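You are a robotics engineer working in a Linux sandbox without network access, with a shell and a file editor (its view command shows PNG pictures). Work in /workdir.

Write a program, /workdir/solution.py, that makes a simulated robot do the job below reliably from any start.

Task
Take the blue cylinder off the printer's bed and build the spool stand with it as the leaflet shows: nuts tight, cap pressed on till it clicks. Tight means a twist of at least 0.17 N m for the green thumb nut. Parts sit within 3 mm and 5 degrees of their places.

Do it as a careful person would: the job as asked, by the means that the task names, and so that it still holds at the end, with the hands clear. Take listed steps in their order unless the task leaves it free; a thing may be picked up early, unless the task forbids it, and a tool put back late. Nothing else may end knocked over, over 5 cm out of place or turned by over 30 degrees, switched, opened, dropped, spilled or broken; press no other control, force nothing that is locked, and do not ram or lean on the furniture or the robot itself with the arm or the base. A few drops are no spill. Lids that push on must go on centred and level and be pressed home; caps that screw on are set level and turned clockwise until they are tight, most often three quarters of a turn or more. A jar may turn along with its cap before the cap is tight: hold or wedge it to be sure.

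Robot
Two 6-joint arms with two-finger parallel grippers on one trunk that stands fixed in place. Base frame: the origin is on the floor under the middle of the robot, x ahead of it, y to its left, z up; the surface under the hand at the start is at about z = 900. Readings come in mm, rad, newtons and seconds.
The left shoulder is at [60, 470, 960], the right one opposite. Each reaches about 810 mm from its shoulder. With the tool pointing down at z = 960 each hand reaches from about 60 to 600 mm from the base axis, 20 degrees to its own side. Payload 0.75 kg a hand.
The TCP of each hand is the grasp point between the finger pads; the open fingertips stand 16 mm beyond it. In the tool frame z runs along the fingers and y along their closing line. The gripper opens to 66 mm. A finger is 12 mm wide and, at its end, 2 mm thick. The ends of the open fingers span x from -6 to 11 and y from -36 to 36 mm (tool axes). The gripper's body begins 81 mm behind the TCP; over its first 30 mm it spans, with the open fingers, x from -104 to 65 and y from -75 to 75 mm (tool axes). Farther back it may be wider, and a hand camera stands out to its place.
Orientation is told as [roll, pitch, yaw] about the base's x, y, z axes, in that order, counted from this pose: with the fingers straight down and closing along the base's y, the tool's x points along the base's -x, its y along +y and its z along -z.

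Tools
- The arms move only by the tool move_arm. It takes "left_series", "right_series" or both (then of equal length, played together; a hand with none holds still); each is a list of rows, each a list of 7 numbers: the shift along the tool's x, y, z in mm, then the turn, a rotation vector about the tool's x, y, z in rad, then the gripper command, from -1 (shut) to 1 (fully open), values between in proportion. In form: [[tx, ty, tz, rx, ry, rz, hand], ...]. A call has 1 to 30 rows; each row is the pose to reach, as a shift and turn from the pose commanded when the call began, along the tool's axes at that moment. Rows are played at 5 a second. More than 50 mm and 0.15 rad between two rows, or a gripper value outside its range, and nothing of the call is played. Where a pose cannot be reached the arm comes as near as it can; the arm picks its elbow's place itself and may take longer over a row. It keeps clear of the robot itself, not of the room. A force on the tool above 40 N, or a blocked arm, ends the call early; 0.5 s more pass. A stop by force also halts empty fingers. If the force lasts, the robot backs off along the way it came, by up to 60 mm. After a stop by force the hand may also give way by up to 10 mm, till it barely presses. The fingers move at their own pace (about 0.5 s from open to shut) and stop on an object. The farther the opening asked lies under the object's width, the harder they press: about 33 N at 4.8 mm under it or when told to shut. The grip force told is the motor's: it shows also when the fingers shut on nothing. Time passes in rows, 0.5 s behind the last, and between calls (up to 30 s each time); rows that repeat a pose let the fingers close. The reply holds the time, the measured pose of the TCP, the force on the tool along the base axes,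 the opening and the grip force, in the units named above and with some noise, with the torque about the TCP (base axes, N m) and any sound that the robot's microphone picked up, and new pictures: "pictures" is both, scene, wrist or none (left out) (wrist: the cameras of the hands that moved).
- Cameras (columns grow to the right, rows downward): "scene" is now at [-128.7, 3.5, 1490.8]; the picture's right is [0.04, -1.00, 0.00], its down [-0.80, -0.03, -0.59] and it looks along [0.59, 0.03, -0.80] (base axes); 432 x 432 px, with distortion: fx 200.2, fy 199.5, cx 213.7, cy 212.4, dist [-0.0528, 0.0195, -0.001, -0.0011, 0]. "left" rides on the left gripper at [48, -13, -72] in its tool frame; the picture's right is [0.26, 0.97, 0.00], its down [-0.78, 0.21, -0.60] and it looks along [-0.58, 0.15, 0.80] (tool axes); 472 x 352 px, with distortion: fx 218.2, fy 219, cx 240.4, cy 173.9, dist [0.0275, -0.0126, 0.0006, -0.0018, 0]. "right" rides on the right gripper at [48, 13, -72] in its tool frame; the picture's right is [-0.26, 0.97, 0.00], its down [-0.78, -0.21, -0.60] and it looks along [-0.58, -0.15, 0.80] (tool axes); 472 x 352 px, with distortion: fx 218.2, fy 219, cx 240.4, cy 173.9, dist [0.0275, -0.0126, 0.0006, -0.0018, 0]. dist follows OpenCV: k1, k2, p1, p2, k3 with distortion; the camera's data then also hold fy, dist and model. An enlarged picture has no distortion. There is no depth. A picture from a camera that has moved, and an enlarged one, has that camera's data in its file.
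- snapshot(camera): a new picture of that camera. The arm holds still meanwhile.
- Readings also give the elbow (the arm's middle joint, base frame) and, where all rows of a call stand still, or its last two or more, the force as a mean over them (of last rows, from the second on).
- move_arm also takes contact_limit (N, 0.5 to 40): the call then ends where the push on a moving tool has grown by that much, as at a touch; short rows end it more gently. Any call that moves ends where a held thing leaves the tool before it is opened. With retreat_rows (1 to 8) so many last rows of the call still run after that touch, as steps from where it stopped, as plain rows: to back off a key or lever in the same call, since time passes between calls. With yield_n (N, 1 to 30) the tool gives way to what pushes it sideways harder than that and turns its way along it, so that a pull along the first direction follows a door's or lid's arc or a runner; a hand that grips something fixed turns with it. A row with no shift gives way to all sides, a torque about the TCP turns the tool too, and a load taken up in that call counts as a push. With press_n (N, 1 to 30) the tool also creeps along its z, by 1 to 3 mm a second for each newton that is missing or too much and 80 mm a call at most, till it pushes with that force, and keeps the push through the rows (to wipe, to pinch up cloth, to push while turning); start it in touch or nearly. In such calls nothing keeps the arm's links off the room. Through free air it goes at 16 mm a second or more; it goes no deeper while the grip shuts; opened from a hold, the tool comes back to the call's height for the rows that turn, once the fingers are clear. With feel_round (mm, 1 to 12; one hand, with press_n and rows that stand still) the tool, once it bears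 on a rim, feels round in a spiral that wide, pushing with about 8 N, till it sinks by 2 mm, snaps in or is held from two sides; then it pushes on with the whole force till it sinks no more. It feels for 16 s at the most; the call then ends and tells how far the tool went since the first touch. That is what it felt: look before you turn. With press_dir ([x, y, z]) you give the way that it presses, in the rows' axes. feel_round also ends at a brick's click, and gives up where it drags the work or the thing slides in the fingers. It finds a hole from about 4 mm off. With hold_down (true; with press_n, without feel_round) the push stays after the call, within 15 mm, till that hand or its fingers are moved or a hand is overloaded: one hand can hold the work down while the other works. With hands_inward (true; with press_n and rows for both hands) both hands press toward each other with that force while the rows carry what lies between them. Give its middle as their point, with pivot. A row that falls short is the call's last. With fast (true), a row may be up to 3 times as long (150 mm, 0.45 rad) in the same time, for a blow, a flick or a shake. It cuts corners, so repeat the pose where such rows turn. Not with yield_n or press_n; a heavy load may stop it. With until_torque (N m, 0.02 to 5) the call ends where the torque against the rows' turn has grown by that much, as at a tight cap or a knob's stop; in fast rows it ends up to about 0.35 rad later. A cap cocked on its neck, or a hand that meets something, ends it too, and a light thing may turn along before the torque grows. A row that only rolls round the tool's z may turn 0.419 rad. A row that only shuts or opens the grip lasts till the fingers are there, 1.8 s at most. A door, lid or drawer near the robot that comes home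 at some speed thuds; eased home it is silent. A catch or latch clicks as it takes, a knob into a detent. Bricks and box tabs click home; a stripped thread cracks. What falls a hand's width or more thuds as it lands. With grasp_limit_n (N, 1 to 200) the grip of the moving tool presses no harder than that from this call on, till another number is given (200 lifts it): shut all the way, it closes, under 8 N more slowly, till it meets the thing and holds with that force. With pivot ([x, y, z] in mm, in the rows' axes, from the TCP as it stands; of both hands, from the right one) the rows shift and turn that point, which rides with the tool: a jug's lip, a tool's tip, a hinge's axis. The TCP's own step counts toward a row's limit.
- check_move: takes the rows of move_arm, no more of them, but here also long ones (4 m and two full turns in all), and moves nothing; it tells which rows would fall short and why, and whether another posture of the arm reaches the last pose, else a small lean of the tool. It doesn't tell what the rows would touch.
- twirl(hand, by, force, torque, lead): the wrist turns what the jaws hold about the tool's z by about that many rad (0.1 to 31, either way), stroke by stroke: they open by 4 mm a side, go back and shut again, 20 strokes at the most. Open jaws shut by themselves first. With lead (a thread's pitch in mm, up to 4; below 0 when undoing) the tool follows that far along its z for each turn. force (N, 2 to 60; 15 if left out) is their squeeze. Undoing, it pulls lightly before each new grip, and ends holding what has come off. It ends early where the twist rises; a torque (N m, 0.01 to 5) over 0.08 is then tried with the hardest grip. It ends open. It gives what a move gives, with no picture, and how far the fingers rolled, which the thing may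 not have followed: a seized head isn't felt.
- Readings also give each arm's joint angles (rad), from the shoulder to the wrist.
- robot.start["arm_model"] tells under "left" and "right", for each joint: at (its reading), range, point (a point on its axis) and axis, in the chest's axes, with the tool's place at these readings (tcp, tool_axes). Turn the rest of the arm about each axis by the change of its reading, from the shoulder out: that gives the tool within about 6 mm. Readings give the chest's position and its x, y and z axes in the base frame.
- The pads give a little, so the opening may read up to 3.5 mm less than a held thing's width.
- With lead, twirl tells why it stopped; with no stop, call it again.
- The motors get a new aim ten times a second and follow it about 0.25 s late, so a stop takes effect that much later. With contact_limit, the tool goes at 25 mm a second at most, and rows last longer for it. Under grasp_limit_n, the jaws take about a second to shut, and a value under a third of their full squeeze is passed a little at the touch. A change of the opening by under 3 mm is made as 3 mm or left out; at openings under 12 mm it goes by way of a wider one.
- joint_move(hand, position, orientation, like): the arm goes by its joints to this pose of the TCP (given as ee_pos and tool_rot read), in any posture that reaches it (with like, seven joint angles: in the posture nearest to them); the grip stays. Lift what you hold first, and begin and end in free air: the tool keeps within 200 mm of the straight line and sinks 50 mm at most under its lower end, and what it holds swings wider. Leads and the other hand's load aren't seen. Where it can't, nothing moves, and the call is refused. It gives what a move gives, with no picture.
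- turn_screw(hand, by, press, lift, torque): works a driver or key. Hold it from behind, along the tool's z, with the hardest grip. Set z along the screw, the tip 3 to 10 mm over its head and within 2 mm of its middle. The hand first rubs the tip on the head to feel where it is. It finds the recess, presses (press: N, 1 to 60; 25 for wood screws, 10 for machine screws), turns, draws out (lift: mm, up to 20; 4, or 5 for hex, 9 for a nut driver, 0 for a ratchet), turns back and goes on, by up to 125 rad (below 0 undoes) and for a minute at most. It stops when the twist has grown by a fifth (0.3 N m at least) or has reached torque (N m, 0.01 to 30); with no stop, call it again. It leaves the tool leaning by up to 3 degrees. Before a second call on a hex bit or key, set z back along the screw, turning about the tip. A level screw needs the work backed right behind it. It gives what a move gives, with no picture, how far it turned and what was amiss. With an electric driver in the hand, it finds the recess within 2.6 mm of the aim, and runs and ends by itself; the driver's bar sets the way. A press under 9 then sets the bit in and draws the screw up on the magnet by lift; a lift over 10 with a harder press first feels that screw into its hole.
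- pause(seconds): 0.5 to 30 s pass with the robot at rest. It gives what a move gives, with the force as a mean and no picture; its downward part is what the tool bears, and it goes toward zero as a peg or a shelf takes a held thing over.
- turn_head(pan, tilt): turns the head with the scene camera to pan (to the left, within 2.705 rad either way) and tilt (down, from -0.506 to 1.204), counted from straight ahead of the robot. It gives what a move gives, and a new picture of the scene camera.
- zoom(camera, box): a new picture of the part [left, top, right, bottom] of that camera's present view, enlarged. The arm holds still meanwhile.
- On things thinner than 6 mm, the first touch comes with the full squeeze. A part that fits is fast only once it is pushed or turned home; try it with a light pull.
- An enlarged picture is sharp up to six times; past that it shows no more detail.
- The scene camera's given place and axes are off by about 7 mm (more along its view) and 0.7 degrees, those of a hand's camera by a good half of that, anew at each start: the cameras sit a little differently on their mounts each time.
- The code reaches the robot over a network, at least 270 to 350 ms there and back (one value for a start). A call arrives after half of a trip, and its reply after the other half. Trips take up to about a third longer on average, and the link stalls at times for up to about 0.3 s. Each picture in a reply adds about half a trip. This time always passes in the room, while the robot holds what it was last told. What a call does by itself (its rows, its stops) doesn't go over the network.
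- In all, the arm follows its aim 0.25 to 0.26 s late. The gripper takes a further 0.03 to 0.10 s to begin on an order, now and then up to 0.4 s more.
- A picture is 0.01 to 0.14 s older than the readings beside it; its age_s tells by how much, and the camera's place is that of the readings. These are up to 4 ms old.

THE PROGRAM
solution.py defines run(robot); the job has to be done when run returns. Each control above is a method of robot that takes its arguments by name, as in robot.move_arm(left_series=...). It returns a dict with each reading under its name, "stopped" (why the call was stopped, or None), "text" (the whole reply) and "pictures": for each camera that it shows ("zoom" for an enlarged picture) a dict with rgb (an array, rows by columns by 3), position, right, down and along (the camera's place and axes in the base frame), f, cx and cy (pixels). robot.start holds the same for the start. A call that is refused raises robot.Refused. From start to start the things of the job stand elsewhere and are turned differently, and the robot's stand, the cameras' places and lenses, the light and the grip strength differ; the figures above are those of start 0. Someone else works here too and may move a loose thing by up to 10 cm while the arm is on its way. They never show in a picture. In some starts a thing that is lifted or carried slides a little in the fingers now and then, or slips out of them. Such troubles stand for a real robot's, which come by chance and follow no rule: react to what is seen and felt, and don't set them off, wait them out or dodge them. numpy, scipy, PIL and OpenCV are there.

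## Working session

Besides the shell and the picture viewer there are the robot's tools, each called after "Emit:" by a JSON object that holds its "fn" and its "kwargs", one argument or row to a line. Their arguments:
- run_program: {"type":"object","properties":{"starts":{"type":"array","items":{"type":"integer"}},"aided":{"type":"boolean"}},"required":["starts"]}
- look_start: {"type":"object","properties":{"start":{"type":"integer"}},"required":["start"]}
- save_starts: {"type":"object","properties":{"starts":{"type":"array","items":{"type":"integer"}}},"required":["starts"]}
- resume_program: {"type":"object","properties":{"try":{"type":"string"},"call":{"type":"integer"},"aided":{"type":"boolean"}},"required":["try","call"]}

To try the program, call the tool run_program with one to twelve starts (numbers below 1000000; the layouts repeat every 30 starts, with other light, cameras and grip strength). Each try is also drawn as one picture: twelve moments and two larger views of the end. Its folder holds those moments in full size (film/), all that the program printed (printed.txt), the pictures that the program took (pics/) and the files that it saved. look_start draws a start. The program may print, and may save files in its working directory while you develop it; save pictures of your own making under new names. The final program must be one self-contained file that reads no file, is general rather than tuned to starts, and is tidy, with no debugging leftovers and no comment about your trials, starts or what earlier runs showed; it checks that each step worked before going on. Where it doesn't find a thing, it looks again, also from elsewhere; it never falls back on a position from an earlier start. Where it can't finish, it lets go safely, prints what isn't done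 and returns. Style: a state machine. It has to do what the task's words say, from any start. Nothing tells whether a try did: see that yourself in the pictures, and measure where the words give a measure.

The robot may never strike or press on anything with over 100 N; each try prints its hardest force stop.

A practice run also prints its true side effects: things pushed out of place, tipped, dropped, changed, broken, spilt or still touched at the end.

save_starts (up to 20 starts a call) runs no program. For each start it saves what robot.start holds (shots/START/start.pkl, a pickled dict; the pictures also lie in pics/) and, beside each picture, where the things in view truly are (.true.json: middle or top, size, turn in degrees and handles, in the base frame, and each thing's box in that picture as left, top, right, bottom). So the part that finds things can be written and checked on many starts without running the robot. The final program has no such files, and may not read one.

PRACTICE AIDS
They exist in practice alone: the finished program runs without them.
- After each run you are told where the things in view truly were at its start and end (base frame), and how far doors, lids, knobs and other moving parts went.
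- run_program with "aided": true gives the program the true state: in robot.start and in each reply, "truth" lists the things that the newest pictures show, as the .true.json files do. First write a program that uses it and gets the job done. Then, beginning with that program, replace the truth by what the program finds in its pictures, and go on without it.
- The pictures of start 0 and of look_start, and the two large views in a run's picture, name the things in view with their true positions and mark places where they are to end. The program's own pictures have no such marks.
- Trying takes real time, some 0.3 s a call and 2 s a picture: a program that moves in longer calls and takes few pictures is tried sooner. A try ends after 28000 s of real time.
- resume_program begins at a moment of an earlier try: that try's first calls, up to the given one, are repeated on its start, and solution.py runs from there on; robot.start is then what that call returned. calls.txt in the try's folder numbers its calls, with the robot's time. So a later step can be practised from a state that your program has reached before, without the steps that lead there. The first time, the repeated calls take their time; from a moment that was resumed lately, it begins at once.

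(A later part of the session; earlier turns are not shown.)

```bash
cd /workdir && cat src/60_plan.py src/65_scout.py
```

```text
# ---------------------------------------------------------------- planning

LIFT, PULL_IN = np.array([0, -1, 0, 0, 1, 0]), np.array([0, -0.65, 1, 0, -0.35, 0])
SWERVES = sorted(np.arange(-12, 13) * 0.15, key=abs)
LOW_LEANS = (0.4, 0.55, 0.7, 0.8, 0.88)
FINGER_COUNT = 2 * len(FINGER_BALLS)


def pinch(height, lean, depth=9.0, x=0.0, skew=0.0):
    """The tool's pose in a part's frame, with the pads touching it so deep beyond the tool's centre."""
    return tool_pose((x, 0, height), skew, lean) @ frame(-UP * depth)


GRIPS = {
    "cylinder": [pinch(height, lean, 3) for height in (70, 80, 92, 106) for lean in (1.1, 1.3, 1.5, 1.6, 1.7)],
    "clamp": [pinch(23, lean, 6, -STUD_X, skew) for lean in (0.65, 0.78, 0.9, 1.0) for skew in (-0.2, 0, 0.2)],
    "nut": [pinch(12, lean) for lean in LOW_LEANS],
    "bearing": [pinch(12, lean) for lean in LOW_LEANS],
    "platter": [pinch(38, lean, 4) for lean in (0.2, 0.4, 0.55, 0.7, 0.85, 1.0, 1.15)],
    "cap": [pinch(12, lean, 7) for lean in (0.2, 0.4, 0.55, 0.7, 0.8, 0.9)],
}
WIDTH = {"cylinder": 30.0, "clamp": 18.4, "nut": 24.6, "bearing": 54.6, "platter": 50.0, "cap": 42.2}


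def backed(pose, distance):
    return pose @ frame(-UP * distance)


class Room:
    """What one arm has to keep clear of: the things, and the other arm as it stands or in some postures."""

    def __init__(self, rig, side, ignore=(), load=None, postures=()):
        belief, self.arm, self.side, other = rig.belief, rig.arms[side], side, rig.arms[OTHER[side]]
        self.things = [(inverse(belief.pose(name)), shape_of(name)) for name in belief.things()
                       if name not in ignore and name != load]
        self.load = carry(belief.local[load], shape_of(load).skin) if load else np.zeros((0, 3))
        postures = postures or [REST[other.side] if other.side in ignore else other.joints]
        self.other = np.vstack([body_balls(other.side, q, FULL_OPENING) for q in postures])

    def gap(self, q, opening):
        """The least distance of the arm and its load from things, and of all but the fingers from the table."""
        balls = body_balls(self.side, q, opening)
        gap = min(40, 2 * (balls[FINGER_COUNT:, 2] - balls[FINGER_COUNT:, 3] - TABLE_Z).min(),
                  (cdist(balls[:, :3], self.other[:, :3]) - balls[:, 3:] - self.other[:, 3]).min() - 25)
        if len(self.load):
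            balls = np.vstack([balls, np.pad(carry(tool_at(self.side, q), self.load), ((0, 0), (0, 1)))])
        for to_thing, shape in self.things:
            local = carry(to_thing, balls[:, :3])
            near = length(local) < length(shape.skin).max() + balls[:, 3] + gap
            if near.any():
                gap = min(gap, *((solid.distance(local[near]) - balls[near, 3]).min() for solid in shape.bulk))
        return gap

    def cost(self, pose, opening):
        """How awkward a pose of the tool is: near to things, to full stretch or to a straight wrist."""
        q = joints_for(self.side, pose)
        if q is None or (q < JOINT_LOW).any() or (q > JOINT_HIGH).any() or abs(q[4]) < min(0.1 + abs(q[3]), 0.25):
            return np.inf
        gap = self.gap(q, opening)
        if gap < -6:
            return np.inf
        return (max(20 - gap, 0) / 7) ** 2 + (max(1 - q[2], 0) / 0.2) ** 2 + q[3] ** 2 + 0.1 * q[5] ** 2 \
            + 3 * max(0.35 - abs(q[4]), 0)

    def best(self, choices, opening):
        """Of several lists of poses, the cost and the index of the least awkward."""
        least, best = np.inf, None
        for index, poses in enumerate(choices):
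            total = 0.0
            for pose in poses:
                total += self.cost(pose, opening)
                if total >= least:
                    break
            else:
                if len({joints_for(self.side, pose)[4] > 0 for pose in poses}) == 1:
                    least, best = total, index
        return least, best

    def route(self, end):
        """A path to these joint angles, lifted and pulled in as far as things demand."""
        start, opening = self.arm.joints, max(self.arm.grip, self.arm.opening)
        wanted = min(25, self.gap(start, opening), self.gap(end, opening)) - 1
        far = length(tool_at(self.side, start)[:3, 3] - tool_at(self.side, end)[:3, 3]) > 120
        routes = [] if far else [[end]]
        for height, pull, first, last in itertools.product((1000, 1060, 1120, 1190), (0, 0.5, 1.2), *[(0, 0.25)] * 2):
            aside = np.eye(6)[0] * np.sign(end[0] - start[0])
            routes.append([self.lifted(start + first * aside, height, pull),
                           self.lifted(end - last * aside, height, pull), end])
        least, best = np.inf, None
        for route in sorted(routes, key=lambda route: length(np.diff([start] + route, axis=0)).sum()):
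            path = self.arm.path(route)
            way = np.minimum(*(length((path - q) * (450, 450, 300, 150, 150, 80)) for q in (start, end)))
            lack = max((min(25, wanted + 0.15 * gone) - self.gap(q, opening)) for q, gone in zip(path, way))
            if lack < least:
                least, best = lack, path
            if lack <= 0:
                break
        if least > 22:
            raise Setback(f"the {self.side} arm finds no clear way")
        return best

    def vantage(self, place, swerve, lean, distance):
        """A pose from which the hand's camera faces a place, drawn back as far as the reach demands, or None."""
        heading = heading_to(self.side, place)
        pose = backed(tool_pose(place, heading + swerve, lean), distance)
        poses = (frame(-back * turned(z=heading)[:3, 0]) @ pose for back in range(0, 200, 20))
        return next((pose for pose in poses if self.cost(pose, FULL_OPENING) < 2.5), None)

    def lifted(self, q, height, pull):
        q = q + PULL_IN * np.clip(2.0 - q[2], 0, pull)
        while tool_at(self.side, q)[2, 3] < height and q[1] > -0.9:
            q = np.minimum(q + 0.03 * LIFT, JOINT_HIGH)
        return q


def headings(side, name, pose):
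    """The ways in which an upright part may be taken to be turned, for an arm to grip it."""
    if kind_of(name) == "clamp":
        return [frame(pose[:3, 3]) @ turned(z=bearing_of(pose[:, 0]) + turn) for turn in (0, np.pi)]
    return [frame(pose[:3, 3]) @ turned(z=heading_to(side, pose[:, 3]) + swerve) for swerve in SWERVES]


def jaw_room(part):
    return min(WIDTH[kind_of(part)] + 20, FULL_OPENING)


def way_in(grasp):
    return backed(grasp, 125 if in_printer(grasp) else 65)


def way_out(grasp):
    return [raised(grasp, 7), raised(backed(grasp, 170), 15)] if in_printer(grasp) else [raised(grasp, 35)]


def in_printer(grasp):
    return grasp[0, 3] > 600 and grasp[2, 3] > TABLE_Z + BED_HEIGHT


@dataclass(order=True)
class Plan:
    """How an arm goes at a part: with which grip, and from which of the part's headings."""
    cost: float = np.inf
    side: str = field(default=None, compare=False)
    part: str = field(default=None, compare=False)
    grip: np.ndarray = field(default=None, compare=False)
    heading: int = field(default=0, compare=False)
    sweep: float = field(default=0.0, compare=False)
    spot: tuple = field(default=(0, 0, 0), compare=False)

    def tool(self, pose, turn=0.0):
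        """The tool's pose with the part at this pose and turned on clockwise by so much."""
        return headings(self.side, self.part, pose @ frame(self.spot))[self.heading] @ turned(z=-turn) @ self.grip


def plan_transfer(rig, part, source, target, rise):
    """The best arm and grip for taking a part from one pose and lowering it from a rise onto another."""
    plans = [Plan()]
    for side in SIDES:
        room = Room(rig, side, ignore=[part, OTHER[side]])
        for grip in GRIPS[kind_of(part)]:
            grasps = [pose @ grip for pose in headings(side, part, source)]
            take, heading = room.best([(grasp, way_in(grasp), way_out(grasp)[-1]) for grasp in grasps], jaw_room(part))
            if take < min(plans).cost:
                ends = [pose @ grip for pose in headings(side, part, target)]
                put, _ = room.best([(end, raised(end, rise)) for end in ends], WIDTH[kind_of(part)] + 8)
                plans.append(Plan(take + put, side, part, grip, heading))
    return min(plans)


def plan_stroke(rig, nut):
    """The best arm and grip for turning a nut, with the sweep that it has room for."""
    plans, pose, order = [Plan()], rig.belief.pose(nut), np.argsort(SWERVES)
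    for side, lean in itertools.product(SIDES, LOW_LEANS + (0.97, 1.06, 1.15)):
        room, poses, grip = Room(rig, side, [nut, OTHER[side]]), headings(side, nut, pose), pinch(11, lean, x=2)
        costs = [room.cost(poses[k] @ grip, WIDTH["nut"] + 10) for k in order]
        for low, high in itertools.combinations(range(len(order)), 2):
            sweep = SWERVES[order[high]] - SWERVES[order[low]]
            plans.append(Plan(max(costs[low:high + 1]) + 8 / sweep, side, nut, grip, order[high], sweep))
    return min(plans)


def plan_press(rig, side, part, spots, ignore=(), postures=()):
    """The best way for an arm to press on one of these spots of a part with the edge of its shut fingertips."""
    plans, room = [Plan()], Room(rig, side, ignore, postures=postures)
    for spot, lean in itertools.product(spots, (0.25,) + LOW_LEANS):
        grip = tool_pose((0, 0, 0), 0, lean) @ frame((-5, 0, -FINGERTIP))
        poses = [pose @ grip for pose in headings(side, part, rig.belief.pose(part) @ frame(spot))]
        cost, heading = room.best([(raised(pose, 9), raised(pose, 35)) for pose in poses[:13]], 0)
        plans.append(Plan(cost + 2 * lean, side, part, grip, heading, spot=spot))
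    return min(plans)


# ---------------------------------------------------------------- finding things

@dataclass
class Area:
    """A region on a level, and the discs (x, y, z, radius) that pictures of it have to take in."""
    region: tuple
    level: float
    tiles: tuple


BENCH = Area(((200, -580), (700, 480)), TABLE_Z, ((430, 280, 920, 215), (430, -50, 900, 215), (430, -380, 900, 215)))
GANTRY = Area(((600, -600), (850, -50)), TABLE_Z, ((720, -330, 1150, 260),))
BED = Area(((620, -600), (920, -50)), TABLE_Z + BED_HEIGHT, GANTRY.tiles)
CORNER = Area(((220, 150), (450, 650)), TABLE_Z, (BENCH.tiles[0], (330, 450, 980, 215)))
AREAS = {"leaflet": [CORNER], "printer": [GANTRY], "cylinder": [BED, BENCH]}
NUDGED = np.array([2, 2, 0.05, 0.001, 0.001, 0.03])
SHOVED = np.array([40, 40, 0.05, 0.001, 0.001, 0.15])


class Scout:
    """Finds things: first in wide pictures from the head, then in closer ones, then from the hands."""

    def __init__(self, rig):
        self.rig, self.belief = rig, rig.belief

    def tile(self, camera, tile):
        return self.rig.view(camera, circle(tile[3], 0, 8) + tile[:3])

    def clear_view(self):
        for arm in self.rig.arms.values():
            arm.rest()

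    def glance(self, names):
        views = {}
        for name in names:
            for area in AREAS.get(name, [BENCH]):
                views.update({tile: self.tile(SCENE, tile) for tile in area.tiles if tile not in views})
                if self.belief.discover([views[tile] for tile in area.tiles], name, area.region, area.level):
                    break

    def closer_views(self, area):
        quarters = [(x + i * radius / 2.5, y + j * radius / 2.5, z, radius * 0.62)
                    for x, y, z, radius in area.tiles for i in (-1, 1) for j in (-1, 1)]
        quarters.sort(key=lambda tile: abs(tile[1]))
        for tile in quarters:
            yield self.tile(SCENE, tile)
        for tile in quarters:
            arm, other = (self.rig.arms[side] for side in (SIDES if tile[1] > 0 else SIDES[::-1]))
            pose = Room(self.rig, arm.side).vantage(tile[:3], 0, 0.5 if tile[2] < 1000 else 1.2, 200)
            if pose is not None:
                other.rest()
                arm.move(arm.solve(pose))
                yield self.tile(arm.camera, tile)

    def find(self, name):
        self.clear_view()
        self.glance([name])
        return name in self.belief.things() or any(
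            view and self.belief.discover([view], name, area.region, area.level)
            for area in AREAS.get(name, [BENCH]) for view in self.closer_views(area))

    def find_nearby(self, name, cameras):
        """Looks for a thing that has been pushed away from where it stood."""
        place = self.belief.place(name)
        views = list(filter(None, (self.tile(camera, (*place, 170)) for camera in cameras)))
        if name in self.belief.parent.values():
            self.belief.loosen(name, SHOVED)
            if not self.belief.see(views, "cylinder"):
                return False
            camera = self.belief.pose(views[0].camera)
            self.belief.put(name, None, best_heading(views[0], camera, shape_of(name), self.belief.pose(name)), RESTING)
            return self.belief.see(views, name)
        level = min((BENCH.level, BED.level), key=lambda level: abs(level - place[2]))
        return self.belief.discover(views, name, (place[:2] - 125, place[:2] + 125), level)

    def bare_spots(self, radius):
        """Places on the bench with nothing within a radius, those first that both arms reach best."""
        view, to_camera = self.tile(SCENE, (400, 0, TABLE_Z, 290)), inverse(self.belief.pose(SCENE))
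        spots = np.array([(x, y, TABLE_Z) for x in range(300, 521, 20) for y in range(-240, 241, 20)])
        disc = np.vstack([circle(ring, 0, int(ring)) for ring in np.arange(radius, 5, -9)])
        pixels = view.pixels(carry(to_camera, spots[:, None] + disc))
        shades = sample(view.channels["grey"], pixels)
        spots = spots[(view.shows(pixels) & (abs(shades / np.median(shades) - 1) < 0.25)).all(1)]
        chosen = []
        for spot in sorted(spots, key=lambda spot: max(length(spot - SHOULDER[side]) for side in SIDES)):
            if all(length(spot - other) > 70 for other in chosen) \
                    and all(self.belief.distance(name, spot) > radius for name in self.belief.things()):
                chosen.append(spot)
        return chosen
```

```bash
cd /workdir && sed -n 1,260p src/70_job.py
```

```text
# ---------------------------------------------------------------- the job

@dataclass
class Step:
    """One picture of the leaflet. Heights are those of the part's underside over the bench.

    The part comes down from the top, meets the guide at the entry, slides down to where it lands,
    and is turned or pressed from there to its seat.
    """
    words: str
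    kind: str
    guide: str
    top: float
    entry: float
    lands: float
    seat: float
    play: float
    x: float = 0.0
    part: str = None
    placed: bool = False
    done: bool = False


SHAFT_TOP, HOVER, ARRIVAL = PLATE_TOP + CYLINDER_HEIGHT, 5.0, 14.0
NUT_SEAT, NUT_ROOM, THREAD_PITCH = PLATE_TOP + POST_HEIGHT, WIDTH["nut"] + 13, 1.0
TIGHT_TWIST, SLIP_TWIST_PER_NEWTON = 0.17, 0.011
IN_HAND = np.array([0.6, 0.6, 0.6, 0.015, 0.015, 0.015])
SLID = np.array([5, 5, 5, 0.12, 0.12, 0.12])
LANDED = np.array([1.5, 1.5, 3, 0.02, 0.02, 0.02])
HOLDS = [(x, y, PLATE_TOP) for x in (-76, -45, 45, 76) for y in (-42, 42)]
CALIBRATION_LOOKS = ((0, 0.45, 250), (-0.9, 0.6, 170), (0, 0.2, 130), (0.9, 0.6, 170), (0, 0.65, 110))
TRIES_PER_STEP = 6


class Job:
    """The state machine: each state is a method that returns the next one."""

    def __init__(self, robot):
        self.rig = Rig(robot)
        self.belief, self.arms, self.scout = self.rig.belief, self.rig.arms, Scout(self.rig)
        self.steps = [
            Step("cylinder in the ring", "cylinder", "base", 72, RING_TOP, PLATE_TOP, PLATE_TOP, 1.0),
            Step("clamp on the studs", "clamp", "base", 138, STUD_TOP, PLATE_TOP, PLATE_TOP, 0.6),
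            Step("first nut tight", "nut", "base", 76, STUD_TOP, 52, NUT_SEAT, 0.6, -STUD_X),
            Step("second nut tight", "nut", "base", 76, STUD_TOP, 52, NUT_SEAT, 0.6, STUD_X),
            Step("bearing on the shaft", "bearing", "cylinder", SHAFT_TOP + HOVER, SHAFT_TOP, 64, 64, 1.0),
            Step("platter on the shaft", "platter", "cylinder", SHAFT_TOP + HOVER, SHAFT_TOP, 76, 76, 0.8),
            Step("cap pressed on", "cap", "cylinder", SHAFT_TOP + HOVER, SHAFT_TOP, 137.5, 135.5, 0.8)]
        self.step, self.arm, self.plan, self.heading = self.steps[0], self.arms["right"], None, 0
        self.uncalibrated = list(self.arms.values())
        self.setbacks = 0

    def run(self):
        state = self.survey
        while state:
            try:
                state = state()
            except Setback as setback:
                print(f"{self.step.words}: {setback}")
                self.setbacks += 1
                state = self.recover if self.setbacks < TRIES_PER_STEP else self.finish

    # ---- states

    def survey(self):
        for arm in self.arms.values():
            arm.swing_to_rest()
        self.rig.face_table()
        self.scout.glance(["leaflet", "printer", "base", "platter", "clamp", "bearing", "cap", "nut a", "nut b",
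                           "cylinder"])
        return self.choose

    def choose(self):
        """Picks the next step of the leaflet, with the part, arm and grip for it."""
        if self.step.done:
            if self.step is self.steps[-1]:
                return self.finish
            self.step, self.setbacks = next(step for step in self.steps if not step.done), 0
        step = self.step
        if self.missing():
            return self.search
        if self.uncalibrated:
            return self.calibrate
        if self.arm.held:
            return self.bring
        if step.placed:
            return self.check
        self.plan = min(self.transfer(part, self.belief.pose(part)) for part in self.parts())
        if self.plan.cost == np.inf:
            self.plan = min((plan_transfer(self.rig, part, self.belief.pose(part), layover, 35)
                             for part in self.parts() for layover in self.layovers(part)), default=Plan())
        if self.plan.cost == np.inf:
            self.belief.forget(self.parts()[0])
            raise Setback("no arm can get at the part")
        self.use(self.plan.side)
        return self.take

    def search(self):
        name = self.missing()
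        if self.scout.find(name):
            return self.choose
        print(f"The {kind_of(name)} is nowhere to be seen.")
        return self.finish

    def calibrate(self):
        """Looks at the base from several sides, which tells the errors of an arm's joints and camera."""
        arm = self.use(self.uncalibrated[0].side)
        for look in CALIBRATION_LOOKS:
            pose = Room(self.rig, arm.side).vantage(self.belief.place("base"), *look)
            if pose is not None:
                arm.move(arm.solve(pose))
                if not self.belief.see(self.rig.views([arm.camera], ["base"]), "base"):
                    arm.rest()
                    self.see_stand(self.rig.views([SCENE], ["base"]))
        self.uncalibrated.pop(0)
        return self.choose

    def take(self):
        arm, plan, belief, part = self.arm, self.plan, self.belief, self.plan.part
        planned = plan.tool(belief.pose(part))
        arm.grip = jaw_room(part)
        arm.move(arm.solve(way_in(planned)))
        for distance in (22, 0):
            belief.loosen(part, NUDGED)
            if not belief.see(self.rig.views([arm.camera], [part], 16), part, 3 * NUDGED) \
                    and not self.scout.find_nearby(part, [arm.camera, SCENE]):
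                raise Setback("the part is no longer where it was")
            grasp = plan.tool(belief.pose(part))
            if (apart(planned, grasp) > (14, 0.2)).any():
                arm.glide(way_in(planned))
                return self.choose
            arm.glide(backed(grasp, distance), push=None if distance else 0)
        arm.settle(grasp, 1.5, 2.5, 2)
        arm.open_to(0)
        self.step.part = arm.held = part
        self.rig.clicked = False
        belief.loosen(part, NUDGED)
        belief.attach(part, arm.side)
        if not self.holds():
            raise Setback("the fingers did not close on the part")
        for pose in way_out(arm.pose):
            arm.glide(pose)
        belief.loosen(part, 2 * IN_HAND)
        belief.see(self.rig.views([arm.camera], [part]), part, SLID)
        return self.bring

    def bring(self):
        """Carries the part to the top of its guide."""
        arm, step = self.arm, self.step
        room = Room(self.rig, arm.side, ignore=[arm.held])
        ends = [arm.holding(pose) for pose in headings(arm.side, arm.held, self.seat(step.lands))]
        if self.off_axis() < 25 and self.height() < step.top:
            arm.glide(raised(arm.pose, step.top - self.height()))
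        _, self.heading = room.best([(end, raised(end, step.top + ARRIVAL - step.lands)) for end in ends], arm.opening + 8)
        if self.heading is None:
            return self.set_aside
        arm.move(arm.solve(self.carrying(step.top + ARRIVAL)))
        return self.fit

    def fit(self):
        """Lines the part up with its guide, lowers it and lets it go."""
        arm, step = self.arm, self.step
        if step.top > step.entry + HOVER:
            self.line_up(step.top, 2.0)
            arm.glide(self.carrying(step.entry + HOVER + 2))
        self.line_up(step.entry + HOVER, step.play)
        if self.lower() > max(step.entry - 3, step.lands + 6):
            raise Setback("the part does not go onto its guide")
        self.let_go()
        step.placed = True
        return self.check

    def check(self):
        """Measures whether the part has come to lie where it should."""
        step, belief, part = self.step, self.belief, self.step.part
        views = self.rig.views([SCENE, self.arm.camera], self.stand() + [part])
        if part == "clamp":
            belief.put("cylinder", "base", frame(UP * PLATE_TOP), (0.7, 0.7, 0.2, 0.003, 0.003, 0.003))
        self.see_stand(views)
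        left_at = belief.relative(part, "base")[0]
        for guess in (inverse(belief.pose("base")) @ self.seat(step.lands), left_at):
            belief.put(part, "base", guess, LANDED)
            if belief.see(views, part, 2 * LANDED):
                break
        else:
            step.placed = False
            belief.forget(part)
            raise Setback("the part is not on the stand")
        if self.off_axis() > 3.5 or self.height() > step.lands + 3 or tilt_of(belief.pose(part)) > 0.06:
            step.placed = False
            belief.attach(part, None)
            raise Setback("the part has not gone down to its place")
        if step.lands > step.seat:
            return self.steady if step.kind == "nut" else self.press
        belief.pin(part, step.guide, self.seat(step.seat), (2 * step.play, 2 * step.play, 0.2, 0.003, 0.003))
        step.done = True
        return self.choose

    def steady(self):
        """Brings one hand to the nut, while the other holds the base down so that it cannot turn along."""
        self.plan = plan_stroke(self.rig, self.step.part)
        if self.plan.cost == np.inf:
            raise Setback("no arm has room to turn the nut")
        arm, helper = self.arms[self.plan.side], self.arms[OTHER[self.plan.side]]
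        postures = [arm.solve(self.at_nut(turn)) for turn in np.linspace(0, self.plan.sweep, 7)]
        hold = plan_press(self.rig, helper.side, "base", HOLDS, postures=postures)
        if hold.cost < np.inf:
            touch = hold.tool(self.belief.pose("base"))
            helper.grip = 0
            helper.move(helper.solve(raised(touch, 35)))
            helper.glide(raised(touch, 4))
            helper.glide(touch, pace=4, push=12)
        else:
            helper.rest()
        self.arm, arm.grip = arm, NUT_ROOM
        arm.move(arm.solve(backed(self.at_nut(self.plan.sweep / 2), 40)))
        self.see_nut()
        arm.glide(self.at_nut(self.plan.sweep / 2))
        self.stroke_back()
        return self.spin

    def spin(self):
        """Runs the nut down its stud in long strokes until it is just short of its seat."""
        gap, advance = self.see_nut()[0], self.plan.sweep / (2 * np.pi) * THREAD_PITCH
        while (strokes := int(min(gap - 0.5, 1.9) / advance)) > 0:
            for _ in range(strokes):
                self.stroke(self.plan.sweep, 0)
                self.stroke_back()
            expected, gap = gap - strokes * advance, self.see_nut()[0]
            if gap > expected + 1.2:
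                raise Setback("the nut does not run down its stud")
            gap = (gap + expected) / 2
        return self.tighten

    def tighten(self):
        """Turns on in short strokes until the nut's ribs stand still under the slipping pads.

        The twist is read against the same stroke with open jaws. Where the joints' friction hides it,
        a further slipping stroke has to prove it.
        """
        sweep = RIB * (min(int(self.plan.sweep / RIB - 0.4), 3) + 0.5)
        twists, ribs, gaps = [], [], []
        for jaws in [NUT_ROOM] + [0] * 18:
            self.stroke(sweep, jaws)
            twists.append(self.twist())
            slip_twist = SLIP_TWIST_PER_NEWTON * self.arm.reading("gripper_force")
            self.stroke_back()
            for series, value in zip((gaps, ribs), self.see_nut()):
                series.append(value)
            still = len(list(itertools.takewhile(lambda turn: abs(wrapped(turn, RIB)) < RIB / 6, np.diff(ribs[::-1]))))
            twist = max(max(twists[-4:]) - twists[0], slip_twist * (still > 2))
            if still > 1 and twist > TIGHT_TWIST and np.mean(gaps[-3:]) < 1:
                break
        else:
            raise Setback("the nut does not get tight")
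        self.step.done = True
        self.stroke_back(self.plan.sweep / 2)
        for arm in self.arms.values():
            if not arm.resting:
                arm.back_off()
```

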